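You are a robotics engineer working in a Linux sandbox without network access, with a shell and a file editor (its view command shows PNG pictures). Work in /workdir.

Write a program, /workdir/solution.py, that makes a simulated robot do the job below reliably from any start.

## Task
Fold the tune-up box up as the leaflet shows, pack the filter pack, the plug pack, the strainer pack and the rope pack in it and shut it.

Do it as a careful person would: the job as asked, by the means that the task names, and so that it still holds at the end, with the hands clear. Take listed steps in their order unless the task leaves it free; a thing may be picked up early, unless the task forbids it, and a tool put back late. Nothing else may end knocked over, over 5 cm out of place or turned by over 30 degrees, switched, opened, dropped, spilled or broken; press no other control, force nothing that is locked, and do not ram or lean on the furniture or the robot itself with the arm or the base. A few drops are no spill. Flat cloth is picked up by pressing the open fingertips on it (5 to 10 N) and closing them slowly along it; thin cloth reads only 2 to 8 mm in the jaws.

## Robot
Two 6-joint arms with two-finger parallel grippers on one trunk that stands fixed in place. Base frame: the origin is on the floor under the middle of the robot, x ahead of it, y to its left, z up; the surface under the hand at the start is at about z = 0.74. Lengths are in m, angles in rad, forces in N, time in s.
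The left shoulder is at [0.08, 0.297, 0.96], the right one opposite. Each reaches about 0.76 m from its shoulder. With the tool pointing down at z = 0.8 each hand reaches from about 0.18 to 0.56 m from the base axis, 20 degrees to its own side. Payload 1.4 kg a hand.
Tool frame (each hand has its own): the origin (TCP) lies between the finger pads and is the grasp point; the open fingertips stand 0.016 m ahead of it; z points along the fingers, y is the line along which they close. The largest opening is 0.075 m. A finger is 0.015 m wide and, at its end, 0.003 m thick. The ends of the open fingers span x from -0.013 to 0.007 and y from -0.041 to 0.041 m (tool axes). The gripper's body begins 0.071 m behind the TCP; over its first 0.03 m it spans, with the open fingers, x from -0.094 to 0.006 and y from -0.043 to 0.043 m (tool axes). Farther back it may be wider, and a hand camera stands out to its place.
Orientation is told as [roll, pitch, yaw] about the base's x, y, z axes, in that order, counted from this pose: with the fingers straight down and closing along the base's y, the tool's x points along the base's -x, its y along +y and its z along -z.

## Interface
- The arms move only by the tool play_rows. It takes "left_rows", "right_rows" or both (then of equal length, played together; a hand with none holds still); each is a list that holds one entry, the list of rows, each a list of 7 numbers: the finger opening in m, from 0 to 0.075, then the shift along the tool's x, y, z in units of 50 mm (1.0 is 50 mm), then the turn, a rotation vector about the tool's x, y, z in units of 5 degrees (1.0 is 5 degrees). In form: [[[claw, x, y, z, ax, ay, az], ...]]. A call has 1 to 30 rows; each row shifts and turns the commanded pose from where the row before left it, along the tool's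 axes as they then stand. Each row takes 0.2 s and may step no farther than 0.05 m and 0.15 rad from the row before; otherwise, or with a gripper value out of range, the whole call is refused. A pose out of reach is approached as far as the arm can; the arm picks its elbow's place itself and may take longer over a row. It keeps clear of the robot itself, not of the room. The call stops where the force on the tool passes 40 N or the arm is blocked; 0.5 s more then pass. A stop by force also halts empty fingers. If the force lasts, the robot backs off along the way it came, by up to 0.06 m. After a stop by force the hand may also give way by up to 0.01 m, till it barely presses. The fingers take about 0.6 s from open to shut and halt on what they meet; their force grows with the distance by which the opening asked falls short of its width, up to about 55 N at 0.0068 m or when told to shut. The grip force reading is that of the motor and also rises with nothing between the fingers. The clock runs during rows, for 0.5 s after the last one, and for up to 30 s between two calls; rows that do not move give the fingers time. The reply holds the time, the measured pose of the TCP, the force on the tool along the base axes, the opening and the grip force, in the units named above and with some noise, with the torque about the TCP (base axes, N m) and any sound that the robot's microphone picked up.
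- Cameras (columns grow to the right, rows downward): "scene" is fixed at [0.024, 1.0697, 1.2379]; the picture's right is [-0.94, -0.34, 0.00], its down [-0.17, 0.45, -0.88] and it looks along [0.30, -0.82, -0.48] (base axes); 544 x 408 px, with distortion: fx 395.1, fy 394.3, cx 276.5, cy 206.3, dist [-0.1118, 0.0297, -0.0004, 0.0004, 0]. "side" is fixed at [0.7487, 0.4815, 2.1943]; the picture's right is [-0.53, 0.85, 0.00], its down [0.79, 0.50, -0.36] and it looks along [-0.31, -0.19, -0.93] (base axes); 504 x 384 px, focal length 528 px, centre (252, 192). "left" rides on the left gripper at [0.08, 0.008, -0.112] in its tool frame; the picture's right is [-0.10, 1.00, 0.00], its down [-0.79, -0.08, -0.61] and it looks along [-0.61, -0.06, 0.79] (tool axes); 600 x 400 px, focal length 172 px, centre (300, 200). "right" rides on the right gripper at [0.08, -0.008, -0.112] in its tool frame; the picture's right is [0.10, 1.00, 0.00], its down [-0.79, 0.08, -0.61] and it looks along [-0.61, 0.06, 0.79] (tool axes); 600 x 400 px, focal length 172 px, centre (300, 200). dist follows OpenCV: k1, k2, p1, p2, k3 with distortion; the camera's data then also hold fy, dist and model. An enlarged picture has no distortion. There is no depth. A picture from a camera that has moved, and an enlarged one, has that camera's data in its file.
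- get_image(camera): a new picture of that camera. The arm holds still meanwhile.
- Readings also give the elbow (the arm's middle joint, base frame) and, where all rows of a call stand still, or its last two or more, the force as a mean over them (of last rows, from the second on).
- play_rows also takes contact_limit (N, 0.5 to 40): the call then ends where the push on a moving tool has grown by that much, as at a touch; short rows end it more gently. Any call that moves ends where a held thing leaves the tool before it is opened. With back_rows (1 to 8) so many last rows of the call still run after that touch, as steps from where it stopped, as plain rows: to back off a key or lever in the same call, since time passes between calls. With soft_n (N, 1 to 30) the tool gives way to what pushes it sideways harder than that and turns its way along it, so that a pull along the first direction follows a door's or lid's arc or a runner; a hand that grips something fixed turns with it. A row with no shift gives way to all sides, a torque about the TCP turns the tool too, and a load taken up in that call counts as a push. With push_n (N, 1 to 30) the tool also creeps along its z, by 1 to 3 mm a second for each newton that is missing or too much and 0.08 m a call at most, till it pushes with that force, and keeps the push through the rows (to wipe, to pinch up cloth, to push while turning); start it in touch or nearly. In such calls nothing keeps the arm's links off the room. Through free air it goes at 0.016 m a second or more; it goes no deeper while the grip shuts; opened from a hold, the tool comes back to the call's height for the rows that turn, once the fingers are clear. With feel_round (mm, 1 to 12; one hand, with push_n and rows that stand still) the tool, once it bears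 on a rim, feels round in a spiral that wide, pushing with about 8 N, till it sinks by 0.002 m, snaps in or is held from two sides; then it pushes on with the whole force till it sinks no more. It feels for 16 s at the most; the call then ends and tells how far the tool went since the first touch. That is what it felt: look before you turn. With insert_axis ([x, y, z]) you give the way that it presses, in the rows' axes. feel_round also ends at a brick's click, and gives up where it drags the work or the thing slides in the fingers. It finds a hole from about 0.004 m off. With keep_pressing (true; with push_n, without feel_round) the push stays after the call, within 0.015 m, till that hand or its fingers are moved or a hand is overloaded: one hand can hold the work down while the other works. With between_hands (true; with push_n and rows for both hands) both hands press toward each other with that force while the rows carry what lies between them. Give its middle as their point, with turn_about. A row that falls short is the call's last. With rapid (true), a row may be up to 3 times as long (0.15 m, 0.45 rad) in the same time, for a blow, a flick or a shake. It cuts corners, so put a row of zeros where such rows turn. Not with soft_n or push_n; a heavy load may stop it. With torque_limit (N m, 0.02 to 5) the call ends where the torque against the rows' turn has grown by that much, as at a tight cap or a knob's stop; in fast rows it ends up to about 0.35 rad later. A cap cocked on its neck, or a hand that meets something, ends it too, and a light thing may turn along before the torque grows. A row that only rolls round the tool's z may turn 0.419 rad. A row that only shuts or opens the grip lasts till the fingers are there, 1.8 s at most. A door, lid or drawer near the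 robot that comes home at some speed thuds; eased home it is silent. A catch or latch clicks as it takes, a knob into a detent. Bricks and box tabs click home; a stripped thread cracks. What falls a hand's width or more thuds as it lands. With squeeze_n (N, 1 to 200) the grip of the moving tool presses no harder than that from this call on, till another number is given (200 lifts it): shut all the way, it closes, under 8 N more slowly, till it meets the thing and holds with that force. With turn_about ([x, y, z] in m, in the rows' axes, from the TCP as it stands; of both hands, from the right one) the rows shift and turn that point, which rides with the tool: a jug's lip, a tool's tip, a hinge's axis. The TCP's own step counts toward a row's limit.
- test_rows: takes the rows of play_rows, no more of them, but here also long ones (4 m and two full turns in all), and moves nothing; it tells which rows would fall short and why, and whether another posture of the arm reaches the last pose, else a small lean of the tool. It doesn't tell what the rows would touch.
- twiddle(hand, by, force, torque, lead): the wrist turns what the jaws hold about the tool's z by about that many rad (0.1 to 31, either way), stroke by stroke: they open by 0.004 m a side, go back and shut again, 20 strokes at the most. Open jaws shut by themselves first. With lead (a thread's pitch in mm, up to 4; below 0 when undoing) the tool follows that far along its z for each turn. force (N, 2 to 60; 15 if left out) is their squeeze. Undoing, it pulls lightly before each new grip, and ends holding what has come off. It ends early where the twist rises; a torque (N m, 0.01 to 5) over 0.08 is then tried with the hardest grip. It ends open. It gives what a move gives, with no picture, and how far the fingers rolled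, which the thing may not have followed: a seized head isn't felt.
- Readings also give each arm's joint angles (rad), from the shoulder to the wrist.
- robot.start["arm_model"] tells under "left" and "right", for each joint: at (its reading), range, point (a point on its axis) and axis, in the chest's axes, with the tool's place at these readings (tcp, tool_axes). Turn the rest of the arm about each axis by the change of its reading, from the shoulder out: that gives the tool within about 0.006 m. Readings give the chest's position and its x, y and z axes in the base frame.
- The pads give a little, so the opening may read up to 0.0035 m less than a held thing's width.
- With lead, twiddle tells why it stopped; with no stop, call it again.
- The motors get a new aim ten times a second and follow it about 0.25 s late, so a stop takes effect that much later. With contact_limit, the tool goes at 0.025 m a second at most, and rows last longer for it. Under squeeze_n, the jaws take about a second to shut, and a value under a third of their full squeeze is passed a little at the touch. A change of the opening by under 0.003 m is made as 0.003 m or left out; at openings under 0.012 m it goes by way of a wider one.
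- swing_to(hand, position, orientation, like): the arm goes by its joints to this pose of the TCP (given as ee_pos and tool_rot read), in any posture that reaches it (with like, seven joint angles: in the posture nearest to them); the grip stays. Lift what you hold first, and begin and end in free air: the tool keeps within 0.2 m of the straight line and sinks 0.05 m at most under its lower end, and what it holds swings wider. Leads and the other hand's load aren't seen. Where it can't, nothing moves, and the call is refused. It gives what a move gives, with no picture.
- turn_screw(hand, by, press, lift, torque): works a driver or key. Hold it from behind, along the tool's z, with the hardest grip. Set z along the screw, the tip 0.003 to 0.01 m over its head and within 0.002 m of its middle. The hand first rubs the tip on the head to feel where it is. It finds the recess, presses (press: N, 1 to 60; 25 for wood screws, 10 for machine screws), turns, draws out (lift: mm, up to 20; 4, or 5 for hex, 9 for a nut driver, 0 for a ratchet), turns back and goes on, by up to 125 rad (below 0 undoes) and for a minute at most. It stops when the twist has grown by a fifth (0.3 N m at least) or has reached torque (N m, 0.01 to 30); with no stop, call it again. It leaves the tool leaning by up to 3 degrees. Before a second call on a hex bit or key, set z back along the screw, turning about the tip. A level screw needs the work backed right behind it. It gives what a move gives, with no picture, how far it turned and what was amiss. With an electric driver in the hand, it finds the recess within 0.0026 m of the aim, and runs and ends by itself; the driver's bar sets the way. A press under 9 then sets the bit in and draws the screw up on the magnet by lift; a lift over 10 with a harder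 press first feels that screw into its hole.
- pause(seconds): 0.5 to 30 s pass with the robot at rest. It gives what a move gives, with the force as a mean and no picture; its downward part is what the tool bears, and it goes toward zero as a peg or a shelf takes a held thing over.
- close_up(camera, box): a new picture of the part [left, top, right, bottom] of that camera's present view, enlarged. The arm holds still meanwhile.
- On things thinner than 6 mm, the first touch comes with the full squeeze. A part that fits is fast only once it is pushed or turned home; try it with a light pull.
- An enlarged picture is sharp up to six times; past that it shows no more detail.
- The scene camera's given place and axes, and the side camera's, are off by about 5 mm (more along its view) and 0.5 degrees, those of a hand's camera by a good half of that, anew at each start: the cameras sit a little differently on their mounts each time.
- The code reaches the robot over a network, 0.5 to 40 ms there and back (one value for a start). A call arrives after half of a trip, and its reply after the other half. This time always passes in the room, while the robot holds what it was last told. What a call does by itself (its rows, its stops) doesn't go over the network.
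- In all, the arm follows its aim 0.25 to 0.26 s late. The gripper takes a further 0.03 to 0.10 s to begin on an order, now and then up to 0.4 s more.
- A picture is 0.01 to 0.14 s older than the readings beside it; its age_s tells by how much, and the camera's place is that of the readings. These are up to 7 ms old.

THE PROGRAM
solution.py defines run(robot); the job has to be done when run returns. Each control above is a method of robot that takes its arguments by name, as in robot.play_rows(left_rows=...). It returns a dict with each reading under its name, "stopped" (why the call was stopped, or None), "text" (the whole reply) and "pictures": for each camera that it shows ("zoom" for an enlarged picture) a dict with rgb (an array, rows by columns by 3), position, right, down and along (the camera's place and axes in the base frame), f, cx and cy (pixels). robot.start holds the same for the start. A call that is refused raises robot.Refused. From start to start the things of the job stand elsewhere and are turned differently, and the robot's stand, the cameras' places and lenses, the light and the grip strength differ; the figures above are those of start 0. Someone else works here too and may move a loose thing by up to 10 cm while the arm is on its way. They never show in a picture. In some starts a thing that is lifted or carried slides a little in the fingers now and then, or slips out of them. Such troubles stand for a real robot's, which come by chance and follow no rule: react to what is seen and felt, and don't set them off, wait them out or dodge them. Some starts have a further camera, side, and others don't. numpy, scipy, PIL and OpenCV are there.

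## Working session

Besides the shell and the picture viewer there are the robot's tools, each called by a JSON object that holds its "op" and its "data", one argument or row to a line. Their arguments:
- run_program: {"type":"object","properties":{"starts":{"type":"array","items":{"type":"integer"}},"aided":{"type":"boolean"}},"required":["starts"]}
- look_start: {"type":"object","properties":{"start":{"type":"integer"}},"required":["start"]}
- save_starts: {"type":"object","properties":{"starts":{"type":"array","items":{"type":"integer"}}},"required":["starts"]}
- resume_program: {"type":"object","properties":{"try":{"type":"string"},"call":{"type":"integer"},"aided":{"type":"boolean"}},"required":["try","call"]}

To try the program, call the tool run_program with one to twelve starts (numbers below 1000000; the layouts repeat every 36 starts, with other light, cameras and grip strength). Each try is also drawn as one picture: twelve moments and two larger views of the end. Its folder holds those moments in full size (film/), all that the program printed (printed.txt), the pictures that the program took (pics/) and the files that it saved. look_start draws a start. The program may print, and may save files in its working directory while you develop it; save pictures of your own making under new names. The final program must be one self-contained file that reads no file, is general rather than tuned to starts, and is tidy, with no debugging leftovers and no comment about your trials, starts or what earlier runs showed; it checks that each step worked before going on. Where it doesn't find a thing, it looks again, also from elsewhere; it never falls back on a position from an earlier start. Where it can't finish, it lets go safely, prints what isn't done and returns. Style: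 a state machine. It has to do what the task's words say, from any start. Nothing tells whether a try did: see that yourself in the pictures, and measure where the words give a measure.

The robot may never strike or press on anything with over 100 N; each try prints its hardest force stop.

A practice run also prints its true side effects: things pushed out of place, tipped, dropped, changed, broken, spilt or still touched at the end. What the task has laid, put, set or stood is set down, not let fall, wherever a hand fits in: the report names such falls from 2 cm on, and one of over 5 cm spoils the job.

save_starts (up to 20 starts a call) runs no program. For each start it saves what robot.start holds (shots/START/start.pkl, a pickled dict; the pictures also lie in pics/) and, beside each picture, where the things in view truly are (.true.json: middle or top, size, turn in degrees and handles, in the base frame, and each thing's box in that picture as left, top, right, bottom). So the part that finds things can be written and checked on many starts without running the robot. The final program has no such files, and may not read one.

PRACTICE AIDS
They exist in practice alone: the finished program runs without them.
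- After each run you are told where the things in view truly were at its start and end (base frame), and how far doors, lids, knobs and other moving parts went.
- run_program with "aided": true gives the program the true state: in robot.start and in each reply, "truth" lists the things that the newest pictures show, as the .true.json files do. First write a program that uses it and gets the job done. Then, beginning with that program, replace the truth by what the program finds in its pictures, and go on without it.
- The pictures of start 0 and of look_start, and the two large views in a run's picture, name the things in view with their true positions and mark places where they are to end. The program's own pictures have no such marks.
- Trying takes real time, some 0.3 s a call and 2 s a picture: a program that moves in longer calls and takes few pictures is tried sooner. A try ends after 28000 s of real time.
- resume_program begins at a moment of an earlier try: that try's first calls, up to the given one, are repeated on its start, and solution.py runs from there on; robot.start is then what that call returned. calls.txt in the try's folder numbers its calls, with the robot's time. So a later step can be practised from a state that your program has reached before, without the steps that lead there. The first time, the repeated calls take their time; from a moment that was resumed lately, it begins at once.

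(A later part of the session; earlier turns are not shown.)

```bash
cd /workdir; cat src/c_box.py src/e_rig.py src/f_plan.py; cat dev/build.py dev/run.py
```

```text
from b_arm import *


# ---------------------------------------------------------------- the box

CARD = 3.0
FLUTE = 7.65
TABLE_Z = 740.0


def mirrored(outline):
    return [(-u, v) for u, v in outline[::-1]]


def symmetric(half):
    return half + mirrored(half)


def build_panels():
    """Panel name -> (parent, point on its crease, crease axis, outline), in the flat blank.

    The origin lies on the table under the middle of the floor; the lid is toward +v.
    """
    ear = [(100, 83.5), (148, 83.5), (148, 124), (138, 143.2), (100, 143.2)]
    wing = [(92.5, 146.3), (100, 148), (110, 154.3), (120, 164), (129, 179), (137.2, 195.3), (137.2, 278.7),
            (92.5, 295.6)]
    panels = {
        "floor": (None, (0, 0), X, symmetric([(96.5, -86.6), (96.5, 86.6)])),
        "front": ("floor", (0, -86.6), -X, symmetric([(98, -140), (98, -86.6)])),
        "ridge": ("front", (0, -139.7), -X, symmetric([(94.3, -146.4), (94.5, -140)])),
        "inner": ("ridge", (0, -146.4), -X, symmetric([(36, -198), (38, -201), (68, -201), (70, -198),
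                                                       (91, -198), (94.3, -146.4)])),
        "back": ("floor", (0, 86.6), X, symmetric([(96.5, 86.6), (96.5, 140)])),
        "lid": ("back", (0, 139.7), X, symmetric([(92.5, 140), (92.5, 302.7)])),
        "flap": ("lid", (0, 302.3), X, symmetric([(87, 302.7), (76, 347.5)])),
    }
    for name, s in (("near", -1), ("far", 1)):
        def place(outline, s=s):
            return outline if s > 0 else mirrored(outline)
        panels[name + " side"] = ("floor", (s * 96.5, 0), -s * Y,
                                  place([(96.5, -83.5), (149.7, -83.5), (149.7, 83.5), (96.5, 83.5)]))
        panels[name + " front ear"] = (name + " side", (0, -83.2), -X, place([(u, -v) for u, v in ear[::-1]]))
        panels[name + " back ear"] = (name + " side", (0, 83.2), X, place(ear))
        panels[name + " wing"] = ("lid", (s * 92.5, 0), -s * Y, place(wing))
    return {name: (parent, np.array([*point, CARD / 2]), axis, np.array(outline, float))
            for name, (parent, point, axis, outline) in panels.items()}


PANELS = build_panels()
CREASES = [name for name in PANELS if name != "floor"]


def panel_frames(angles):
    """Where each panel of the flat blank goes under the given crease angles."""
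    frames = {"floor": np.eye(4)}
    for name in CREASES:
        parent, point, axis, _ = PANELS[name]
        frames[name] = frames[parent] @ turn_about(point, axis, angles.get(name, 0.0))
    return frames


class View:
    """A picture with its camera; the pose's columns are right, down and along."""

    def __init__(self, name, picture):
        self.name = name
        self.rgb = np.asarray(picture["rgb"])
        R = Rotation.from_matrix(np.column_stack([picture[k] for k in ("right", "down", "along")])).as_matrix()
        self.given = self.pose = frame(R, 1000 * np.asarray(picture["position"], float))
        self.f = np.array([picture["f"], picture.get("fy", picture["f"])], float)
        self.centre = np.array([picture["cx"], picture["cy"]], float) - 0.5
        self.size = self.rgb.shape[1::-1]
        if picture.get("dist") is not None:
            K = np.array([[self.f[0], 0, self.centre[0]], [0, self.f[1], self.centre[1]], [0, 0, 1]])
            self.rgb = cv2.undistort(self.rgb, K, np.asarray(picture["dist"], float))

    def project(self, points, pose=None):
        c = apply(inv(self.pose if pose is None else pose), points)
        return self.centre + self.f * c[..., :2] / np.maximum(c[..., 2:], 1.0)

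    def rays(self, pixels):
        xy = (np.asarray(pixels, float) - self.centre) / self.f
        return np.concatenate([xy, np.ones_like(xy[..., :1])], -1) @ self.pose[:3, :3].T

    def on_level(self, pixels, z):
        d = self.rays(pixels)
        return self.pose[:3, 3] + d * ((z - self.pose[2, 3]) / d[..., 2:])

    def holds(self, pixels, border=0.0):
        return np.all((pixels >= border) & (pixels <= np.array(self.size) - 1 - border), axis=-1)
from d_see import *


# ---------------------------------------------------------------- hands and eyes together

PLATE = shift(32, 0, 828), np.array([122.0, 441.0, 30.0])          # the trunk's plate: its middle and half size


def other(hand):
    return HANDS[hand == "left"]


class Rig:
    """Moves the hands in true coordinates and keeps the estimate up to date."""

    def __init__(self, robot):
        self.hands = Hands(robot)
        self.estimate = Estimate()
        self.things = {}                # name -> (pose, half size) of what stands on the table
        self.packed = {}                # the same for what lies in the box, relative to the box
        self.held = None                # hand, pack, and the tool's pose in the pack's frame
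        self.gains = {}

    def carries(self, hand):
        return self.held is not None and self.held[0] == hand

    def where(self, hand):
        return self.estimate.tool(hand, self.hands.pose(hand))

    def aimed(self, hand):
        return self.estimate.tool(hand, self.hands.told[hand])

    def pushing(self, hand, T, force, point):
        """The aim at which the soft joints, held back at a pose, make a point of the tool exert a force."""
        q = posture(hand, self.estimate.reading(hand, T))[0]
        return self.estimate.tool_at(hand, q + joint_give(hand, q, point) @ force)

    def move(self, paths, **options):
        readings = {h: [self.estimate.reading(h, T) for T in path] for h, path in paths.items()}
        if any(posture(h, T)[1] < 1 for h, path in readings.items() for T in path):
            raise Trouble("a pose is out of the arm's reach")
        stopped = self.hands.move(readings, **options)
        if stopped and "left the tool" not in stopped and "contact_limit" not in options:
            raise Trouble("the arm was stopped: " + stopped)
        return stopped

    def go(self, hand, *poses, grip=None, **options):
        return self.move({hand: poses}, grips=None if grip is None else {hand: grip}, **options)

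    def rebase(self, hand):
        """Takes the pose of a free hand as its command, which pushing lets drift."""
        self.hands.told[hand] = self.hands.pose(hand)

    def rise(self, hand, height):
        """Takes a hand straight up, as far as the arm allows."""
        poses = (shift(0, 0, h) @ self.where(hand) for h in np.linspace(height, 0, 12))
        self.go(hand, *itertools.islice((T for T in poses if posture(hand, self.estimate.reading(hand, T))[1] > 2), 1), speed=100,
                settle=1)
        self.rebase(hand)

    def lower(self, hand, T):
        """Lowers a hand toward a pose; returns whether it came to bear on something on the way.

        The joints' friction can feign a touch, so each one is tried with a slight push."""
        for _ in range(5):
            if not self.go(hand, T, settle=1, contact_limit=10):
                return False
            self.go(hand, shift(0, 0, -4) @ self.where(hand), speed=25, settle=1)
            self.note("#tried", hand)
            if self.hands.force(hand)[2] > 4.5:
                break
        return True

    def home_in(self, hand, T, within=1.2, **options):
        """Brings a free hand to a pose, making up for what the soft joints fall short."""
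        self.go(hand, T, **{"speed": 80.0, "settle": 1, **options})
        for _ in range(3):
            short = apply(self.where(hand), TIP * Z) - apply(T, TIP * Z)
            if np.linalg.norm(short) < within or np.linalg.norm(self.hands.force(hand)) > 12:
                break
            self.rebase(hand)
            self.go(hand, T, settle=1)

    def robot_parts(self, without_camera_of=None):
        parts = [apply(PLATE[0], CORNERS * (PLATE[1] + (10, 4, 0))), rod((0, 0, 300), (0, 0, 840), 75)]
        for hand in HANDS:
            T = self.where(hand)
            parts.append(rod(arm_base(hand) - 110 * Z, arm_base(hand), 55))
            own = gripper_parts(hand, self.hands.gap(hand))
            parts += [apply(T, p) for p in (own[:-2] if hand == without_camera_of else own)] + arm_parts(hand, T)
        return parts

    def prepare(self, camera, picture):
        view = View(camera, picture)
        if camera in HANDS:
            self.estimate.arm_moved(camera, view.given @ inv(camera_mount(camera)))
        view.pose = self.estimate.camera(view)
        grow = 2 * int(np.clip(view.f[0] / 130, 5, 14)) + 1
        view.robot = cv2.dilate(silhouette(view, self.robot_parts(camera)), np.ones((grow, grow), np.uint8))
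        things = silhouette(view, [apply(F, CORNERS * (half + 5)) for F, half in self.things.values()])
        view.hidden = (view.robot | things).astype(np.float32)
        view.box = cv2.dilate(silhouette(view, panel_slabs(self.estimate.frames())), np.ones((grow, grow), np.uint8))
        if camera not in self.gains:
            self.gains[camera] = colour_gains(view)
        view.rgb = np.clip(view.rgb * self.gains[camera], 0, 255).astype(np.uint8)
        smooth = cv2.GaussianBlur(view.rgb.astype(np.float32) / 255, (0, 0), 0.6)
        view.hsv = cv2.cvtColor(smooth, cv2.COLOR_RGB2HSV).transpose(2, 0, 1)
        view.card = card_likeness(view.rgb)
        view.warm = view.rgb[..., 0].astype(np.float32) - view.rgb[..., 2]
        return view

    def view(self, camera, around=None):
        """A new picture; enlarged to hold the given points, if any."""
        if around is None:
            return self.prepare(camera, self.hands.picture(camera))
        whole = View(camera, self.hands.robot.start["pictures"][camera])
        pose = self.estimate.camera(whole) if camera not in HANDS else self.where(camera) @ camera_mount(camera)
        pixels = whole.project(around, pose)
        low = np.clip(pixels.min(0), 0, np.array(whole.size) - 40)
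        high = np.clip(pixels.max(0), low + 39, whole.size)
        return self.prepare(camera, self.hands.picture(camera, [*low, *high]))
from e_rig import *


# ---------------------------------------------------------------- keeping clear

FIXED_BALLS = np.array([(60, 300, 978, 60), (60, -300, 978, 60)] + [(-47, 0, z, 27) for z in range(950, 1400, 40)], float)
HAND_HULL = np.array([(x, y, -60, 22) for x in (-88, -45, -2) for y in (-54, 0, 54)]
                     + [(83, 0, -126, 29), (-40, 0, -148, 40), (0, -39, 7, 19), (0, 39, 7, 19)], float)


def panel_block(name, F):
    outline = PANELS[name][3]
    low, high = outline.min(0), outline.max(0)
    return F @ shift(*(low + high) / 2, CARD / 2), np.array([*(high - low) / 2, CARD / 2])


class Blocks:
    """Named cuboids, each a frame at its middle with half its size."""

    def __init__(self, blocks):
        self.blocks, self.names = blocks, list(blocks)
        self.back = np.array([inv(F) for F, _ in blocks.values()])
        self.half = np.array([half for _, half in blocks.values()])

    def gaps(self, balls):
        """The least distance of each cuboid from the balls."""
        local = balls[:, :3] @ self.back[:, :3, :3].transpose(0, 2, 1) + self.back[:, None, :3, 3]
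        out = np.abs(local) - self.half[:, None]
        away = np.linalg.norm(np.maximum(out, 0), axis=2) + np.minimum(out.max(2), 0)
        return (away - balls[:, 3]).min(1)

    def between(self, a, b):
        """The corners of the cuboids that may stand between two points, by name."""
        sides = [np.sign(p) * (np.abs(p) > self.half) for p in (self.back[:, :3] @ (*point, 1) for point in (a, b))]
        return {name: apply(F, CORNERS * half) for (name, (F, half)), both in zip(self.blocks.items(), sides[0] * sides[1])
                if both.max() < 1}


TRUNK = Blocks({"plate": PLATE})


def ball_gap(a, b):
    return (distance.cdist(a[:, :3], b[:, :3]) - a[:, 3:] - b[:, 3]).min()


def body_gap(T, joints):
    """How far an arm is from where the robot stops it short of its own body."""
    balls = np.vstack([np.c_[apply(T, HAND_HULL[:, :3]), HAND_HULL[:, 3]], arm_balls(T, joints)[len(PALM_BALLS):]])
    return min(TRUNK.gaps(balls)[0], ball_gap(balls, FIXED_BALLS))


def coarse_balls(hand, T, gap):
    return np.vstack([arm_balls(T, posture(hand, T)[2]), finger_balls(T, gap)[::5]])


def leaning(tilt, toward, camera):
    """Tool orientation that leans from the vertical toward one heading, with the camera toward another."""
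    return rot(rot(Z, toward) @ Y, tilt) @ aim(-Z, rot(Z, camera) @ X)


def leanings(tilts):
    return [(tilt, leaning(tilt, toward, camera)) for tilt in tilts for camera in range(0, 360, 30)
            for toward in (range(0, 360, 45) if tilt else (0,))]


class Room(Rig):
    """Knows what stands where, and finds ways for the arms."""

    def __init__(self, robot):
        super().__init__(robot)
        self.random = np.random.default_rng(0)
        self.fussiness = 0.0

    def blocks(self, angles=None):
        frames = self.estimate.frames(changes=angles)
        packed = {name: (frames["floor"] @ F, half) for name, (F, half) in self.packed.items()}
        return Blocks({**{name: panel_block(name, F) for name, F in frames.items()}, **self.things, **packed})

    def joint_room(self, hand, T):
        """How far a true pose is from the arm's limits and from the robot's own body."""
        reading = self.estimate.reading(hand, T)
        _, margin, joints = posture(hand, reading)
        return min(margin, body_gap(reading, joints) - 5)

    def room(self, hand, T, gap, blocks, touched=()):
        """The least distance from the things in the room; the fingers may touch those named."""
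        body, fingers = arm_balls(T, posture(hand, T)[2]), finger_balls(T, gap)
        free = [name not in touched for name in blocks.names]
        gaps = [blocks.gaps(body).min(), blocks.gaps(fingers)[free].min(initial=99.0),
                (body[:, 2] - body[:, 3]).min() - TABLE_Z]
        if "table" not in touched:
            gaps.append((fingers[:, 2] - fingers[:, 3]).min() - TABLE_Z)
        return min(gaps)

    def ease(self, hand, poses, gap, touched, blocks, enough=15.0):
        """How comfortably a hand passes through poses; below zero it can't."""
        least = enough
        for T, around in zip(poses, blocks if isinstance(blocks, list) else itertools.repeat(blocks)):
            if posture(hand, T)[1] < -3:
                return -99.0
            least = min(least, self.joint_room(hand, T) - 5 - self.fussiness, self.room(hand, T, gap, around, touched))
            if least < 0:
                return -99.0
        return least

    def best(self, rated, what):
        score, choice = max(rated, key=lambda option: option[0], default=(-99.0, None))
        self.note(f"#best {what}: {score:.1f}")
        if score < -50:
            raise NoRoom("no room to " + what)
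        return choice

    def _way_checker(self, hand, ends, gap, load):
        blocks = self.blocks()
        partner = coarse_balls(other(hand), self.where(other(hand)), self.hands.gap(other(hand)))

        def rooms(q):
            T, reading = self.estimate.tool_at(hand, q), true_pose(hand, q)
            _, margin, joints = posture(hand, reading)
            balls = np.vstack([arm_balls(T, joints), finger_balls(T, gap)[::5]])
            free = self.room(hand, T, gap, blocks)
            if load is not None:
                carried = np.c_[apply(T, load[:, :3]), load[:, 3]]
                free = min(free, blocks.gaps(carried).min(), TRUNK.gaps(carried)[0],
                           (carried[:, 2] - carried[:, 3]).min() - TABLE_Z)
                balls = np.vstack([balls, carried])
            return np.array([margin, body_gap(reading, joints), ball_gap(balls, partner), free])

        wanted = np.array([6.0, 14.0, 22.0, 25.0])
        at_ends = [(q, rooms(q) - 0.5) for q in ends]

        def is_free(q):
            needed = np.min([wanted] + [r + 0.8 * max(0.0, np.abs(q - end).max() - 2) for end, r in at_ends], axis=0)
            return bool(np.all(rooms(q) >= needed))
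        return is_free

    def _find_way(self, start, goal, is_free):
        """Joint waypoints from two random trees that grow toward each other."""
        def steps(a, b):
            return np.linspace(a, b, 2 + int(np.abs(b - a).max() / 2.5))[1:]

        def is_clear(a, b):
            return all(is_free(q) for q in self.random.permutation(steps(a, b)))

        def grow(tree, target):
            branch = min(tree, key=lambda nodes: np.linalg.norm(nodes[-1] - target))
            reached = list(itertools.takewhile(is_free, steps(branch[-1], target)))
            if not reached:
                return None
            tree += [branch + [q] for q in reached[::-1][::6]]
            return branch + [reached[-1]]

        if is_clear(start, goal):
            return [start, goal]
        trees = [[start]], [[goal]]
        for i in range(600):
            spread = np.array([25, 25, 25, 25, 25, 40]) * self.random.uniform(0.2, 1.5)
            target = start + self.random.uniform() * (goal - start) + spread * self.random.normal(size=6)
            first = grow(trees[i % 2], np.clip(target, JOINT_LOW, JOINT_HIGH))
            second = first and grow(trees[1 - i % 2], first[-1])
            if second and np.allclose(first[-1], second[-1]):
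                way = (first + second[-2::-1])[::1 - 2 * (i % 2)]
                for _ in range(25):
                    a, b = sorted(self.random.integers(len(way) - 1, size=2))
                    p, q = (way[k] + self.random.uniform() * (way[k + 1] - way[k]) for k in (a, b))
                    if a < b and is_clear(p, q):
                        way = way[:a + 1] + [p, q] + way[b + 1:]
                return way
        raise Trouble("no free way for the arm")

    def travel(self, hand, T, grip=None, load=None, speed=200.0):
        """Goes to a true pose round everything known; a load is given as balls in the tool frame."""
        self.rebase(hand)
        start = posture(hand, self.hands.told[hand])[0]
        goal, margin, _ = posture(hand, self.estimate.reading(hand, T))
        if margin < 1:
            raise Trouble("a pose is out of the arm's reach")
        gap = max(self.hands.gap(hand), grip or 0.0)
        way = self._find_way(start, goal, self._way_checker(hand, (start, goal), gap, load))
        along = np.r_[0, np.cumsum([np.abs(b - a).max() + 1e-6 for a, b in zip(way, way[1:])])]
        marks = np.linspace(0, along[-1], 2 + int(along[-1] / 4.5))[1:]
        joints = np.column_stack([np.interp(marks, along, column) for column in np.transpose(way)])
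        stopped = self.hands.go(hand, *[true_pose(hand, q) for q in joints], grip=grip, speed=speed, turn=40, settle=1)
        if stopped:
            raise Trouble("the arm was stopped on its way: " + stopped)

    def park(self, hand):
        """Takes a hand to its own side, out of the other one's way."""
        T = frame(TOOL_DOWN, (250, 390 * side_of(hand), 930))
        if apart(self.where(hand), T)[0] > 40:
            self.travel(hand, T)
"""Assembles the self-contained program: python3 dev/build.py [out]"""
import glob,re,sys,ast
HEAD='''"""Folds the tune-up box up, packs the four packs in it and shuts it."""
'''
out=[HEAD]
for f in sorted(glob.glob('/workdir/src/[a-j]_*.py')):
    lines=open(f).read().split('\n')
    lines=[l for l in lines if not re.match(r'from [a-j]_\w+ import \*',l) and not re.match(r'\s*self\.note(_edges)?\(',l)]
    out.append('\n'.join(lines).strip('\n')+'\n\n')
text='\n'.join(out).rstrip('\n')+'\n'
ast.parse(text); assert 'note(' not in text and 'ints(' not in re.sub(r'\w+ints\(','',text)
open(sys.argv[1] if len(sys.argv)>1 else '/workdir/solution.py','w').write(text); print(text.count('\n'),'lines')
"""Development wrapper: logs, saves views and states. solution.py: from run import *"""
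import sys; sys.path.insert(0,'/workdir/src'); sys.path.insert(0,'/workdir/dev')
import builtins,pickle,os,copy,time,glob
def ints(v): return ','.join(str(int(round(x))) for x in v)
builtins.ints=ints
from j_job import *
from util import draw,sheet,true_box
np.set_printoptions(precision=1,suppress=True,linewidth=200)
NAMES={'left side':'near side','right side':'far side','left front ear':'near front ear','right front ear':'far front ear','left back ear':'near back ear','right back ear':'far back ear','front wall':'front','wall top':'ridge','inner wall':'inner','back wall':'back','lid':'lid','lid flap':'flap','left lid wing':'near wing','right lid wing':'far wing'}
SHORT={'near side':'nS','far side':'fS','near front ear':'nFE','far front ear':'fFE','near back ear':'nBE','far back ear':'fBE','front':'F','ridge':'R','inner':'I','back':'B','lid':'L','flap':'T','near wing':'nW','far wing':'fW'}
def true_angles(reply): return {NAMES[t['name'][12:]]:t['now'] for t in reply.get('truth',[]) if t['name'][12:] in NAMES}
def tthing(reply,name='tune-up box'): return next((t for t in reply.get('truth',[]) if t['name']==name),None)
class Counting:
    def __init__(s,r): s.f=open('texts.txt','w'); s.r=r; s.n=0; s.start=r.start; s.Refused=r.Refused; s.last=r.start
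    def __getattr__(s,k):
        f=getattr(s.r,k)
        if not callable(f): return f
        def g(**a):
            s.n+=1; s.last=f(**a)
            if k not in ('get_image','close_up'): s.f.write(f"[{s.n}] {k} "+str({x:y for x,y in a.items() if 'rows' not in x})+' '+str(s.last.get('text')).replace('\n',' | ')+'\n'); s.f.flush()
            return s.last
        return g
class Dev(Job):
    """Everything goes to log.txt; only lines that matter are printed."""
    stop_at=None; keep_views=True; verbose=False
    def __init__(s,robot):
        if 'left_ee_pos' not in robot.start: robot.start=robot.pause(seconds=0.5)
        super().__init__(Counting(robot)); s.ang={}; s.shown={}; s.k=0; s.tb=None; s.logf=open('log.txt','w')
        mv=s.hands.move
        def loud(*a,**k):
            r=mv(*a,**k)
            if r: s.note('#   !! '+r[:40]+r[52:90],*a[0])
            elif s.verbose: s.note('#    .',*a[0])
            return r
        s.hands.move=loud
    def truth(s):
        r=s.hands.robot.last; s.ang.update(true_angles(r)); s.tb=tthing(r) or s.tb
    def note(s,text,*hands):
        s.truth(); r=s.hands.reply; out=f"[{s.hands.robot.n}] {r['time']:.0f}s {text.lstrip('#')}"
        new=[k for k in CREASES if k in s.ang and abs(s.ang[k]-s.shown.get(k,0))>1.5]; s.shown.update({k:s.ang[k] for k in new})
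        if new: out+=' {'+' '.join(f'{SHORT[k]}={s.ang[k]:.0f}' for k in new)+'}'
        if s.tb:
            b=np.array([s.tb['centre'][0]*1e3,s.tb['centre'][1]*1e3,s.tb['yaw']]); d=b-getattr(s,'b0',b)
            if np.abs(d).max()>1.5 or not hasattr(s,'b0'): s.b0=b; out+=f' <moved {ints(d)}>'
        for h in hands:
            T=inv(s.estimate.box())@s.where(h); Bx=s.estimate.box()[:3,:3]
            out+=f" | {h[0]} {ints(apply(T,(1,0,TIP)))} F={ints(Bx.T@s.hands.force(h))} g={s.hands.gap(h):.1f}/{r[h+'_grip_force']:.0f}N"
        if hands and r.get('heard'): out+=f" heard={r['heard']}"
        s.logf.write(out+'\n'); s.logf.flush()
    def view(s,cam,around=None):
        v=super().view(cam,around); s.truth(); s.k+=1; v.k=s.k; v.truth=s.hands.robot.last.get('truth')
        return v
    def dump(s,views,tag):
        if not s.keep_views: return
        vs=[]
        for v in views:
            w=copy.copy(v); w.hsv=w.card=w.warm=None; w.rgb=cv2.imencode('.png',v.rgb)[1]; w.hidden=np.packbits(v.hidden>.5); w.robot=np.packbits(v.robot>0); w.box=np.packbits(v.box>0); vs.append(w)
        pickle.dump(dict(views=vs,est=s.estimate,unsure=s.unsure,things=s.things,packed=s.packed,ang=s.ang,box=s.tb),open(f'{tag}{views[-1].k:03d}.pkl','wb'))
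    def fit_box(s,views,span,turn):
        s.dump(views,'v'); u=set(s.unsure); ok=super().fit_box(views,span,turn); E=s.estimate; a=E.angles(); b=s.tb
        off=[f"{SHORT[k]}={a[k]:.0f}"+(f"/{s.ang[k]:.0f}" if k in s.ang else '') for k in CREASES if k in u or (k in s.ang and abs(a[k]-s.ang[k])>6)]
        err=E.x[E.part['place']]-[b['centre'][0]*1e3,b['centre'][1]*1e3,b['yaw']] if b and E.lying_on=='floor' else None
        s.note(f"#   v{views[-1].k} at {ints(E.x[E.part['place']])} {' '.join(off)}"+(f" ERR {ints(err)}" if err is not None and (np.abs(err)>(7,7,2)).any() else ''))
        return ok
    def sight(s,view,name,doubt):
        s.dump([view],'p'); ok=super().sight(view,name,doubt); t=tthing({'truth':view.truth or []},name+' pack')
        if ok and t: P=s.pose_of(name); s.note(f"#   p{view.k} {name} off by {ints(P[:2,3]-np.array(t['centre'][:2])*1e3)} {wrap(heading(P[:,0])-t['yaw'],180):.0f}")
        return ok
    def see_held(s,hand,name,grasp):
        g=super().see_held(hand,name,grasp); return g
    def note_edges(s,views): s.dump(views,'e')
    def find_table_edges(s):
        super().find_table_edges(); s.note('edges '+' '.join(f'{o:.0f}/{heading(n):.1f}' for n,o in s.edges))
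    def recover(s):
        s.note('RECOVER '+s.why); super().recover()
    why=''
    def step(s):
        s.save()
        if s.stop_at and s.stop_at(s): raise SystemExit
        s.note('== '+s.state); t=time.process_time()
        try: return super().step()
        except Trouble as e: s.why=str(e); raise
    SAVED=('estimate','things','packed','gains','unsure','firm','calm','edges','held','state','tries','learnt','ang','k')
    def save(s):
        d={k:getattr(s,k) for k in s.SAVED}; d['hands']=(s.hands.told,s.hands.grip); d['pics']={k:dict(p,rgb=np.zeros_like(p['rgb'])[:,:,:1].repeat(3,2)) for k,p in s.hands.robot.start['pictures'].items()}
        import gzip; pickle.dump(d,gzip.open(f's{s.hands.robot.n:04d}.pkl','wb',1))
    def load(s,run,n):
        import gzip; d=pickle.load(gzip.open(glob.glob(f'/workdir/runs/{run if "_" in run else run+"_start*"}/s{n:04d}.pkl')[0],'rb'))
        s.hands.told,s.hands.grip=d.pop('hands')
        for k,p in d.pop('pics').items(): s.hands.robot.start.setdefault('pictures',{})[k]=p
        s.__dict__.update(d); s.hands.robot.n+=n
def go(robot,resume=None,stop_at=None,tweak=None):
    R=Dev(robot); R.stop_at=stop_at
    if resume: R.load(*resume)
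    if tweak: tweak(R)
    try: R.run()
    except SystemExit: pass
    finally: R.note('END '+R.state); print('END',R.state,R.hands.robot.n)
    return R
def load_views(path):
    d=pickle.load(open(path,'rb'))
    for v in d['views']:
        v.rgb=cv2.imdecode(v.rgb,1); h,w=v.rgb.shape[:2]
        v.hidden=np.unpackbits(v.hidden)[:h*w].reshape(h,w).astype(np.float32); v.robot=np.unpackbits(v.robot)[:h*w].reshape(h,w)
        if hasattr(v,'box'): v.box=np.unpackbits(v.box)[:h*w].reshape(h,w)
        v.hsv=cv2.cvtColor(cv2.GaussianBlur(v.rgb.astype(np.float32)/255,(0,0),0.6),cv2.COLOR_RGB2HSV).transpose(2,0,1)
        v.card=card_likeness(v.rgb); v.warm=v.rgb[...,0].astype(np.float32)-v.rgb[...,2]
    return d
```

```bash
cd /workdir; sed -n 278,432p src/d_see.py
```

```text
    def angles(self, x=None):
        return dict(zip(CREASES, (self.x if x is None else x)[self.part["creases"]]))

    def frames(self, x=None, changes=None):
        """Where the panels of the flat blank now are, or would be with other angles or lying on another panel."""
        state = {"lying on": self.lying_on, **self.angles(x), **(changes or {})}
        frames = panel_frames(state)
        root = self.box(x) @ inv(frames[state["lying on"]])
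        return {name: root @ F for name, F in frames.items()}

    @staticmethod
    def nudge(d):
        return frame(from_rotvec(d[3:]), d[:3])

    def tool_at(self, hand, q, x=None):
        x = self.x if x is None else x
        return true_pose(hand, q, x[self.part[hand, "arm"]]) @ self.nudge(x[self.part[hand, "slack"]])

    def tool(self, hand, read, x=None):
        """Where the TCP truly is when it reads as given."""
        return self.tool_at(hand, posture(hand, read)[0], x)

    def reading(self, hand, true):
        """What the TCP has to read to be truly at a pose."""
        read = true
        for _ in range(4):
            read = read @ inv(self.tool(hand, read)) @ true
        return read

    def camera(self, view, x=None):
        x = self.x if x is None else x
        if view.name not in HANDS:
            return view.given @ self.nudge(x[self.part[view.name]])
        mount = camera_mount(view.name)
        return self.tool(view.name, view.given @ inv(mount), x) @ mount @ self.nudge(x[self.part[view.name, "mount"]])

    def arm_moved(self, hand, read):
        """The play in the joints is the less known the farther the arm has gone since its last picture."""
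        q = posture(hand, read)[0]
        kept = math.exp(-np.abs(q - self.last_joints.get(hand, q)).max() / 20)
        index = self.part[hand, "slack"]
        self.x[index] *= kept
        self.P[index, :] *= kept
        self.P[:, index] *= kept
        self.P[index, index] += (1 - kept ** 2) * self.SLACK ** 2
        self.last_joints[hand] = q

    def _jacobian(self, view, x, panels, points, normals):
        """How far each contour point moves along its normal, per unit of each state variable."""
        pose, eps = self.camera(view, x), 0.01
        J = np.zeros((len(points), len(x)))
        pixels = view.project(points, pose)
        keys = [(view.name, k) for k in ("arm", "mount", "slack")] if view.name in HANDS else [view.name]
        for j in np.concatenate([self.part[k] for k in keys]):
            moved = self.camera(view, x + eps * (np.arange(len(x)) == j))
            J[:, j] = np.sum((view.project(points, moved) - pixels) * normals, 1) / eps
        back = np.array([inv(F) for F in self.frames(x).values()])
        for j in np.concatenate([self.part["place"], self.part["creases"]]):
            change = (np.array(list(self.frames(x + eps * (np.arange(len(x)) == j)).values())) @ back)[panels]
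            moved = np.einsum("nij,nj->ni", change[:, :3, :3], points) + change[:, :3, 3]
            J[:, j] = np.sum((view.project(moved, pose) - pixels) * normals, 1) / eps
        return J

    def _solve(self, x, J, offsets, weights):
        """One Kalman update, linearised at x."""
        information = np.linalg.inv(self.P) + J.T @ (J * weights[:, None])
        P = np.linalg.inv(information)
        return self.x + P @ (J.T @ (weights * (offsets + J @ (x - self.x)))), P

    def search(self, views, span, turn):
        """Looks for the box round its last place; returns the state with the place found."""
        x, index = self.x.copy(), self.part["place"]

        def sightings_at(place, depths):
            x[index] = place
            return [(view, view.card, edge_pairs(view, self.frames(x), depths)) for view in views]

        x[index] = locate(sightings_at, x[index], span, turn)[0]
        return x

    def scan(self, views, x, crease):
        """Tries a crease at all angles, and enters the one that agrees best with the pictures."""
        index = [self.crease_index(name) for name in ((crease, "inner") if crease == "ridge" else (crease,))]
        angles = np.arange(0, 94 if crease.endswith(" ear") else 111, 3.0)
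        scores = []
        for angle in angles:
            x[index] = angle / len(index)
            scores.append(sum(agreement(view, self.frames(x), crease) for view in views))
        x[index] = angles[np.argmax(scores)] / len(index)
        self.loosen(index, 5.0, x[index])

    def fit(self, views, x):
        """Takes in the box's contour from pictures, starting from a guess of the state.

        Returns the share of the contour that was found in place."""
        P = self.P
        for widest in (18, 12, 8, 5, 3, 2.5):
            J, offsets, found, reach, plain = [], [], [], [], []
            for view in views:
                view.pose = self.camera(view, x)
                panels, points, pixels, normals = outline_in(view, self.frames(x))
                clear = sample(view.hidden, pixels[:, None])[:, 0] < 0.1 if len(pixels) else np.zeros(0, bool)
                if clear.sum() < 5:
                    continue
                J.append(self._jacobian(view, x, panels[clear], points[clear], normals[clear]))
                reach.append(np.clip(3 * np.sqrt(np.sum(J[-1] @ self.P * J[-1], 1)), 2.5, widest))
                edges = find_card_edges(view, pixels[clear], normals[clear], reach[-1], view.hidden)
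                offsets.append(edges[0])
                found.append(edges[1])
                plain.append(edges[1] | is_plain(view, pixels[clear], normals[clear], self.box(x)[:3, 3]))
            if not J:
                return 0.0
            J, offsets, found, reach, plain = (np.concatenate(a) for a in (J, offsets, found, reach, plain))
            start, rest = x, offsets
            for scale in (1.0, 0.5, 0.25, 0.15):
                weights = found / (1 + (rest / np.maximum(scale * reach, 0.7)) ** 2) ** 2
                x, P = self._solve(start, J, offsets, weights)
                rest = offsets - J @ (x - start)
        share = np.sum(found & (abs(rest) < 1.2)) / max(plain.sum(), 30)
        if share >= FOUND:
            self.x, self.P = x, P
        for view in views:
            view.pose = self.camera(view)
        return share

    def fit_fingertips(self, view, gap):
        """Ties a hand camera to its fingers, from a close picture of the open fingertips over card."""
        hand = view.name
        index = self.part[hand, "mount"]
        tips = np.array([(6.3, s * (gap / 2 + 1.3), 15.3) for s in (-1, 1)])

        def predict(d):
            return view.project(tips, camera_mount(hand) @ self.nudge(d)).ravel()

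        seen, scale = [], view.f[0] / 172
        for u, v in predict(self.x[index]).reshape(2, 2):
            left, top = int(u - 14 * scale), int(v - 14 * scale)
            if left < 0 or top < 0:
                return False
            red = cv2.GaussianBlur(view.rgb[top:int(v + 14 * scale), left:int(u + 14 * scale), 0], (0, 0), 1.0)
            labels, _ = ndimage.label(red < 0.5 * (np.percentile(red, 3) + np.percentile(red, 65)))
            bottom = labels[-1][labels[-1] > 0]
            if not bottom.size:
                return False
            rows, columns = np.nonzero(labels == np.bincount(bottom).argmax())
            near = rows <= rows.min() + 0.8 * scale
            if rows.min() == 0 or np.ptp(columns[near]) > 5 * scale:
                return False
            seen += [left + columns[near].mean(), top + rows.min() - 0.5]
        J = np.zeros((4, len(self.x)))
        base = predict(self.x[index])
        J[:, index] = np.column_stack([(predict(self.x[index] + 0.01 * e) - base) / 0.01 for e in np.eye(6)])
        self.x, self.P = self._solve(self.x, J, np.array(seen) - base, np.full(4, 1 / (0.25 * scale) ** 2))
        return True
```

```bash
cd /workdir; sed -n 1,330p src/g_fold.py
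```

```text
from f_zeyes import *


# ---------------------------------------------------------------- folding

TIP_POINT = np.array([1.0, 0.0, TIP])
TIP_CORNERS = cuboid((-6, 6), (-3, 3), (0,))
EVERYTHING = ("table", *PANELS)
FLAT = 6.0
STEEP = 39.0
HOVER = 6.0
EAR_PEAK = 148.0
FORK_ANGLE = 85.0
ARMS_APART = 20.0
BACK_AT_REST = 39.0
LOCKED = {"front": 90, "ridge": 80, "inner": 99, "near side": 90, "far side": 90, "near front ear": 90, "far front ear": 90}
SIDES = ("near side", "far side")
PULLING_SPOTS = ((0, 166, 70, 0), (8, 161, 70, 0), (10, 166, -40, 0), (14, 157, 70, 0), (18, 157, -70, 0))    # cost, place
STATIONS = list(itertools.product(range(320, 521, 20), range(-50, 151, 25), range(-30, 31, 10)))

# The inner fingertip's way round the front crease: its place and its push (inward, upward), the hand's outward
# lean and its opening. It spirals inward, so that the front wall stays short of upright and doesn't crush the ears.
FRONT_SWEEP = ((-124, 4, 0, 0, 35, 0), (-107, 3, 2, 0, 35, 0), (-100, 18, 2, 0, 35, 0), (-88, 38, 2, 0, 35, 0),
               (-72, 59, 2, 0, 35, 10), (-43, 82, 2, 0, 35, 30), (-10, 94, 2, -1, 35, 48), (20, 93, 1.5, -2, 35, 56),
               (37, 80, 0.5, -4, 30, 60), (42, 64, 0, -6, 22, 60), (39, 52, -1, -7, 15, 54), (35, 42, -2, -7, 9, 48),
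               (30, 33, -3, -6, 4, 42), (23, 25, -3, -4, 0, 34), (13, 19, -2, -2, 0, 21))
PALM_EDGE = np.array([-94.0, 0.0, -71.0])


def outward_of(crease):
    """The way from a crease to its panel's free edge, in the flat blank."""
    return np.cross(Z, PANELS[crease][2])


def width_of(crease):
    _, point, _, outline = PANELS[crease]
    return 58.3 if crease == "ridge" else ((outline - point[:2]) @ outward_of(crease)[:2]).max()


def spot_on(crease, along, out):
    """A point of the flat blank's underside, so far along a crease and out from it."""
    _, point, axis, _ = PANELS[crease]
    return (point + along * np.abs(axis) + out * outward_of(crease)) * (1, 1, 0)


class Straddle:
    """Open fingers astride a crease: the inner one stands on the flat card, the outer one beyond the free edge."""

    def __init__(self, estimate, hand, crease, along, side, pitch):
        self.estimate, self.hand, self.crease = estimate, hand, crease
        self.along, self.side, self.pitch = along, side, pitch
        self.place()

    def place(self):
        """Lays out the inner fingertip's spot: by the crease for a low panel, else as far from it as may be."""
        parent, _, axis, _ = PANELS[self.crease]
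        F = self.estimate.frames()[parent]
        angles = self.estimate.angles()
        self.angle = angles[self.crease] + angles["inner"] * (self.crease == "ridge")
        self.width = width_of(self.crease)
        span = self.width * cosd(0.88 * self.angle) + 5.5
        self.inset = 7.0 if self.angle < FLAT else 4.0 if self.angle < STEEP else min(0.85 * self.width, OPEN - span)
        self.gap = span + self.inset if self.angle < STEEP else OPEN
        self.point = apply(F, spot_on(self.crease, self.along, -self.inset) + CARD * Z)
        self.axis, self.out = F[:3, :3] @ axis, F[:3, :3] @ outward_of(self.crease)
        self.upright = aim(-Z, self.side * self.axis) @ rot(Y, self.pitch)
        self.outer_point = self.point + self.gap * self.out

    def inner_tip(self, gap):
        x = np.interp(self.pitch, (-5, 5), (-5, 7))
        return np.array([x, -np.sign(self.upright[:, 1] @ self.out) * gap / 2, TIP])

    def pose(self, roll, gap=None, height=0.0):
        return tip_pose(rot(self.axis, roll) @ self.upright, self.point + height * Z, self.inner_tip(gap or self.gap))

    def stand_at(self, T, gap):
        """Takes over the spot where the inner fingertip really stands."""
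        self.point = apply(T, self.inner_tip(gap))

    def stuck_gap(self, roll, first_roll=0.0):
        """The opening at a roll, while the free edge keeps the place on the outer pad that it had at first."""
        across = self.width * sind(self.angle - first_roll) + self.inset * (sind(roll) - sind(first_roll)) - CARD
        return self.inset * cosd(roll) + math.sqrt(max(self.width ** 2 - across ** 2, 0))


class Folder(Eyes):
    """Folds the blank."""

    holder = None                       # the hand that last held the blank down
    caution = 0.0                       # what a plan has to have to spare; more after a trouble

    # -- choosing postures

    def low_panels(self):
        """The table and the panels that lie on it."""
        return ["table"] + [name for name, slab in zip(PANELS, panel_slabs(self.estimate.frames()))
                            if slab[:, 2].max() < TABLE_Z + 14]

    def floor_holds(self, hand, spots, blocks):
        """Ways to hold the floor down with closed fingers, each as (ease, cost, pose)."""
        box, low, holds = self.estimate.box(), self.low_panels(), []
        for (cost, spot), (tilt, R) in itertools.product(spots, leanings((0, 15, 28))):
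            if R[1, 2] * side_of(hand) < 0.01 and self.inland(apply(box, (*spot, 0))) > 15:
                T = tip_pose(R, apply(box, (*spot, CARD)), TIP_POINT)
                holds.append((self.ease(hand, [T], 0, low, blocks), cost + 0.12 * tilt, T))
        return holds

    def plan_together(self, hand, jobs, holds, what):
        """Picks a hold for the other hand and, for each job, one of its ways (ease, cost, balls, details)."""
        jobs = [[way for way in ways if way[0] >= 0] for ways in jobs]
        rated = []
        for ease, cost, T in sorted((hold for hold in holds if hold[0] >= 0 and all(jobs)), key=lambda hold: hold[1] - hold[0]):
            if rated and max(score for score, _ in rated) > ease - cost - 2:
                break
            holder = coarse_balls(other(hand), T, 0)
            picks = []
            for ways in jobs:
                rooms = [min(ease, way[0], ball_gap(way[2], holder) - 12) for way in ways]
                picks.append(max(((room - way[1] if room >= 0 else -99.0, way[3]) for room, way in zip(rooms, ways)),
                                 key=lambda pick: pick[0], default=(-99.0, None)))
            rated.append((min(score for score, _ in picks) - cost, (T, [details for _, details in picks])))
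        return self.best(rated, what)

    def way_through(self, hand, poses, gaps, touched, blocks, cost, details):
        ease = self.ease(hand, poses, max(gaps), touched, blocks)
        balls = np.vstack([coarse_balls(hand, T, gap) for T, gap in zip(poses, gaps)]) if ease >= 0 else None
        return ease, cost, balls, details

    # -- holding the blank down

    def press(self, hand, R, point, force, **options):
        """Turns the tool about the point where it touches, and presses down there."""
        T = tip_pose(R, apply(self.where(hand), point), point)
        return self.go(hand, self.pushing(hand, T, -force * Z, point), **{"speed": 60.0, "settle": 1, **options})

    def bear_down(self, hand, T, force, point=TIP_POINT, within=1.5):
        """Sets a point of the fingers down at a pose, feels the touch and presses."""
        self.home_in(hand, shift(0, 0, HOVER + 4) @ T, within=within)
        free = np.clip(self.hands.force(hand)[2], 0, 4)
        for depth in (-3, 0, 3, 6, 9):
            self.go(hand, shift(0, 0, -depth) @ T, speed=25, settle=1)
            if self.hands.force(hand)[2] > 4.5 + free:
                break
        else:
            raise Trouble("the fingers found nothing to press on")
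        self.note(f"#touched {depth}", hand)
        self.press(hand, T[:3, :3], point, force + 0.3 * (force - self.hands.force(hand)[2]))
        self.note("#pressed", hand)

    def hold_down(self, hand, T):
        self.bear_down(hand, self.hover_over(hand, T, 60, 0), 17, within=4)
        self.holder = hand
        self.note("#hold", hand)

    def lift_off(self, hand, height=60.0, gap=None):
        """Stops pressing, opens if asked to, and rises from where the hand really is."""
        T = shift(0, 0, 3) @ self.where(hand)
        self.go(hand, T, speed=120, settle=1)
        if gap is not None:
            self.hands.set_grip(hand, gap, squeeze_n=200)
        self.rise(hand, height)

    # -- folding a panel up with one hand

    def plan_straddle(self, crease, hands=HANDS):
        blocks, rated = self.blocks(), []
        middle, span = (237, 25) if "wing" in crease else (0, 20 if crease == "ridge" else 50)
        for hand, side, pitch, along in itertools.product(hands, (-1, 1), (-20, -10, 0, 10, 20), (-span, 0, span)):
            p = Straddle(self.estimate, hand, crease, middle + along, side, pitch)
            footing = min(self.inland(p.point) - 12, abs(self.inland(p.outer_point)) - 10 if p.angle < FLAT else 99)
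            if footing > self.fussiness:
                poses = [p.pose(0, OPEN, 70), p.pose(-3, height=35), p.pose(-3, height=-8), p.pose(43, 62), p.pose(37, 13)]
                detour = apart(self.where(hand), p.pose(0))[1]
                rated.append((self.ease(hand, poses, OPEN, EVERYTHING, blocks, 20) - 0.25 * abs(pitch) - 0.02 * abs(along)
                              - 0.03 * detour, p))
        return self.best(rated, "fold the " + crease)

    def roll_through(self, p, stages, force, grip=None, **options):
        """Takes the hand through (roll, opening) stages while its inner fingertip keeps pressing."""
        p.stand_at(self.where(p.hand), self.hands.gap(p.hand))
        aims = [self.pushing(p.hand, p.pose(roll, gap), -force * Z, p.inner_tip(gap)) for roll, gap in stages]
        self.go(p.hand, *aims, grip=grip or [gap for _, gap in stages], **{"speed": 45.0, "turn": 20.0, **options})
        self.note(f"#roll {stages[-1][0]}", p.hand)

    def level(self, p):
        """Rolls a hand that stands on its outer fingertip until the inner one bears most of the load."""
        aimed, middle = self.aimed(p.hand), apply(self.where(p.hand), p.inner_tip(0))
        for roll in np.arange(0.4, 6, 0.4):
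            if np.dot(self.hands.reply[p.hand + "_wrist_torque"], p.axis) < 0:
                return
            self.go(p.hand, turn_about(middle, p.axis, roll) @ aimed, settle=1)
            self.note(f"#level {roll:.1f} lever {1000 * np.dot(self.hands.reply[p.hand + '_wrist_torque'], p.axis) / self.hands.force(p.hand)[2]:.0f}")

    def prise(self, p):
        """Stands the outer finger on the table, squeezes the edge of a flat panel and rolls it up."""
        self.bear_down(p.hand, p.pose(-4.5), 22, p.inner_tip(-p.gap))
        self.level(p)
        missing = np.clip(22 - self.hands.force(p.hand)[2], 0, 9)
        self.go(p.hand, self.pushing(p.hand, self.aimed(p.hand), -missing * Z, p.inner_tip(0)), settle=1)
        self.go(p.hand, grip=p.width - 3, settle=3, squeeze_n=13)
        self.note("#shut", p.hand)
        if self.hands.gap(p.hand) > p.width - 1.5:
            self.roll_up(p, 0.0)

    def lever(self, p):
        """Takes a panel by its edge, which stands clear of the table or juts out over it."""
        roll = 0.0 if p.angle >= FLAT else -9.0
        self.bear_down(p.hand, p.pose(roll), 20, p.inner_tip(p.gap))
        self.roll_through(p, [(roll, p.stuck_gap(roll, roll))], 20, grip=0.55 * p.width, settle=3, squeeze_n=10)
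        self.roll_up(p, roll)

    def roll_up(self, p, first_roll):
        """Rolls a panel up by its edge, which sticks to the outer finger, while the inner one is wedged in the crease.

        The wrist sinks from a roll of about ten degrees on, and the joints' friction then eats part of the push."""
        p.stand_at(self.where(p.hand), self.hands.gap(p.hand))
        extra = 0.0
        for roll in (roll for roll in (-3, 5, 10, 15, 20, 26, 33, 40) if roll > first_roll):
            force, gap = np.interp(roll, (5, 12), (22, 27)), min(self.hands.gap(p.hand), p.stuck_gap(roll, first_roll))
            push = -(force + extra) * Z - 3 * p.out
            self.go(p.hand, self.pushing(p.hand, p.pose(roll, gap), push, p.inner_tip(gap)), grip=0.55 * p.width,
                    squeeze_n=15, speed=45, turn=14)
            extra = np.clip(extra + np.clip(0.7 * (force - self.hands.force(p.hand)[2]), -5, 4), -6, 9)
            self.note(f"#roll {roll}", p.hand)
        self.hands.pause(5)
        self.roll_through(p, [(39, self.hands.gap(p.hand) + 8)], 0, grip=self.hands.gap(p.hand) + 8, settle=1)
        self.roll_through(p, [(39, min(OPEN, p.width + p.inset + 6))], 0, squeeze_n=200)
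        self.go(p.hand, self.where(p.hand) @ shift(0, 0, -25), speed=100)

    def clamp(self, p, fully):
        """Bends a raised panel over with the outer finger: to a right angle, or as far as it goes."""
        roll = 35.0 if fully else 16.0
        self.bear_down(p.hand, p.pose(0), 16, p.inner_tip(OPEN))
        parallel = p.inset * cosd(roll) + 5
        self.roll_through(p, [(0, 66), (9, 54), (min(roll, 18), 0.5 * (54 + parallel))], 16, squeeze_n=14)
        if fully:
            self.roll_through(p, [(roll, parallel)], 15)
            self.roll_through(p, [(roll, 13)], 15)
        self.hands.pause(10)
        self.note("held", p.hand)
        self.roll_through(p, [(roll, 48), (12, 68)], 8, squeeze_n=200)

    def bend(self, p):
        """One go at bending a panel farther over."""
        self.park(other(p.hand))
        self.travel(p.hand, p.pose(0, height=65), grip=p.gap)
        self.look(p.hand)
        p.place()
        self.hands.set_grip(p.hand, p.gap, squeeze_n=200)
        self.disturbed(p.crease)
        if p.angle >= STEEP:
            self.clamp(p, fully=p.crease != "flap")
        elif p.angle >= FLAT or self.inland(p.outer_point) < 0:
            self.lever(p)
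        else:
            self.prise(p)
        self.go(p.hand, shift(0, 0, 25) @ self.where(p.hand), p.pose(0, OPEN, 70), grip=OPEN, speed=100, settle=1,
                squeeze_n=200)
        self.rebase(p.hand)
        self.look(p.hand)

    # -- moving the blank

    def take_wall(self, hand, grasp, gap, squeeze):
        """Grips a wall by its faces, at a pose given relative to the floor."""
        self.travel(hand, self.estimate.frames()["floor"] @ grasp @ shift(0, 0, -45), grip=gap)
        self.look(hand)
        self.home_in(hand, self.estimate.frames()["floor"] @ grasp, within=2)
        self.hands.set_grip(hand, 0, squeeze_n=squeeze)
        self.note("#gripped", hand)
        if not 1.2 < self.hands.gap(hand) < 14:
            raise Trouble("the fingers missed the wall")

    def leeway(self, place):
        """How much room the blank, as it is folded now, would have at a place; below zero it doesn't fit."""
        move, frames = place @ inv(self.estimate.box()), self.estimate.frames()
        shapes = [frames, self.estimate.frames(changes={"back": 0})] if self.tilt() else [frames]
        edges = apply(move, np.vstack([edge_points(shape) for shape in shapes]))
        middles = [apply(move @ frames[name], point) for name, point in (("back", (0, 110, 0)), (self.estimate.lying_on, (0, 0, 0)))]
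        return min(min(map(self.inland, middles)) - 75,
                   Blocks({"plate": PLATE, **self.things}).gaps(np.c_[edges, np.full(len(edges), 10.0)]).min())

    def plan_drag(self, goal):
        """Picks a hand and its grasp on a raised side wall, relative to the floor."""
        box, floor, angles, rated = self.estimate.box(), self.estimate.frames()["floor"], self.estimate.angles(), []
        if min(self.leeway(blend(box, goal, s)) for s in (1, 0.75, 0.5, 0.25)) < min(0, self.leeway(box)) - 2:
            raise NoRoom("something is in the blank's way")
        blocks, upright = self.blocks(), floor[:3, :3].T @ box[:3, :3]
        walls = [wall for wall in SIDES if angles[wall] > 28]
        for hand, wall, along, side, pitch in itertools.product(HANDS, walls, (-40, 0, 40), (-1, 1), (-20, 0, 20)):
            lean = 0.0 if angles[wall] > 60 else 80 - angles[wall]
            point = apply(panel_frames(angles)[wall], spot_on(wall, along, 28) + CARD / 2 * Z)
            grasp = tip_pose(upright @ rot(PANELS[wall][2], -lean) @ aim(-Z, side * Y) @ rot(Y, pitch), point, TIP_POINT)
            poses = [floor @ grasp @ shift(0, 0, -45), floor @ grasp]
            ease = min(self.ease(hand, poses, 30, [*SIDES, *self.low_panels()], blocks),
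                       *(self.joint_room(hand, blend(box, goal, s) @ inv(box) @ floor @ grasp) - 5 for s in (0.5, 1)))
            rated.append((ease - 0.1 * abs(pitch) - 0.3 * lean - 5 * (hand == "right") if ease >= 0 else -99, (hand, grasp)))
        return self.best(rated, "take hold of the blank")

    def drag(self, goal):
        """Takes a raised side wall by its faces and slides the blank to a new place."""
        hand, grasp = self.plan_drag(goal)
        self.park(other(hand))
        self.take_wall(hand, grasp, 36, 25)
        box = self.estimate.box()
        grasp = inv(box) @ self.where(hand)
        self.disturbed(*(SIDES if self.estimate.angles()["front"] < 60 else ()), drift=8)
        self.go(hand, *[blend(box, goal, s) @ grasp for s in np.linspace(0, 1, 6)[1:]], speed=90, turn=20, settle=2)
        self.home_in(hand, goal @ grasp, within=2)
        self.note("dragged", hand)
        self.estimate.move_box(self.where(hand) @ inv(grasp))
        self.go(hand, self.where(hand), grip=30, settle=2, squeeze_n=200)
        self.go(hand, self.where(hand) @ shift(0, 0, -60), speed=120, settle=1)
        self.rebase(hand)
        self.look(hand)

    def plan_at(self, place, plan, fussiness):
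        """Whether the blank could be moved to a place, and a step could be done there with something to spare."""
        here = self.estimate.box()
        try:
            self.plan_drag(place)
            self.estimate.move_box(place)
            self.plan_with(plan, fussiness)
            return True
        except NoRoom:
            return False
        finally:
            self.estimate.move_box(here)

    def plan_with(self, plan, fussiness):
```

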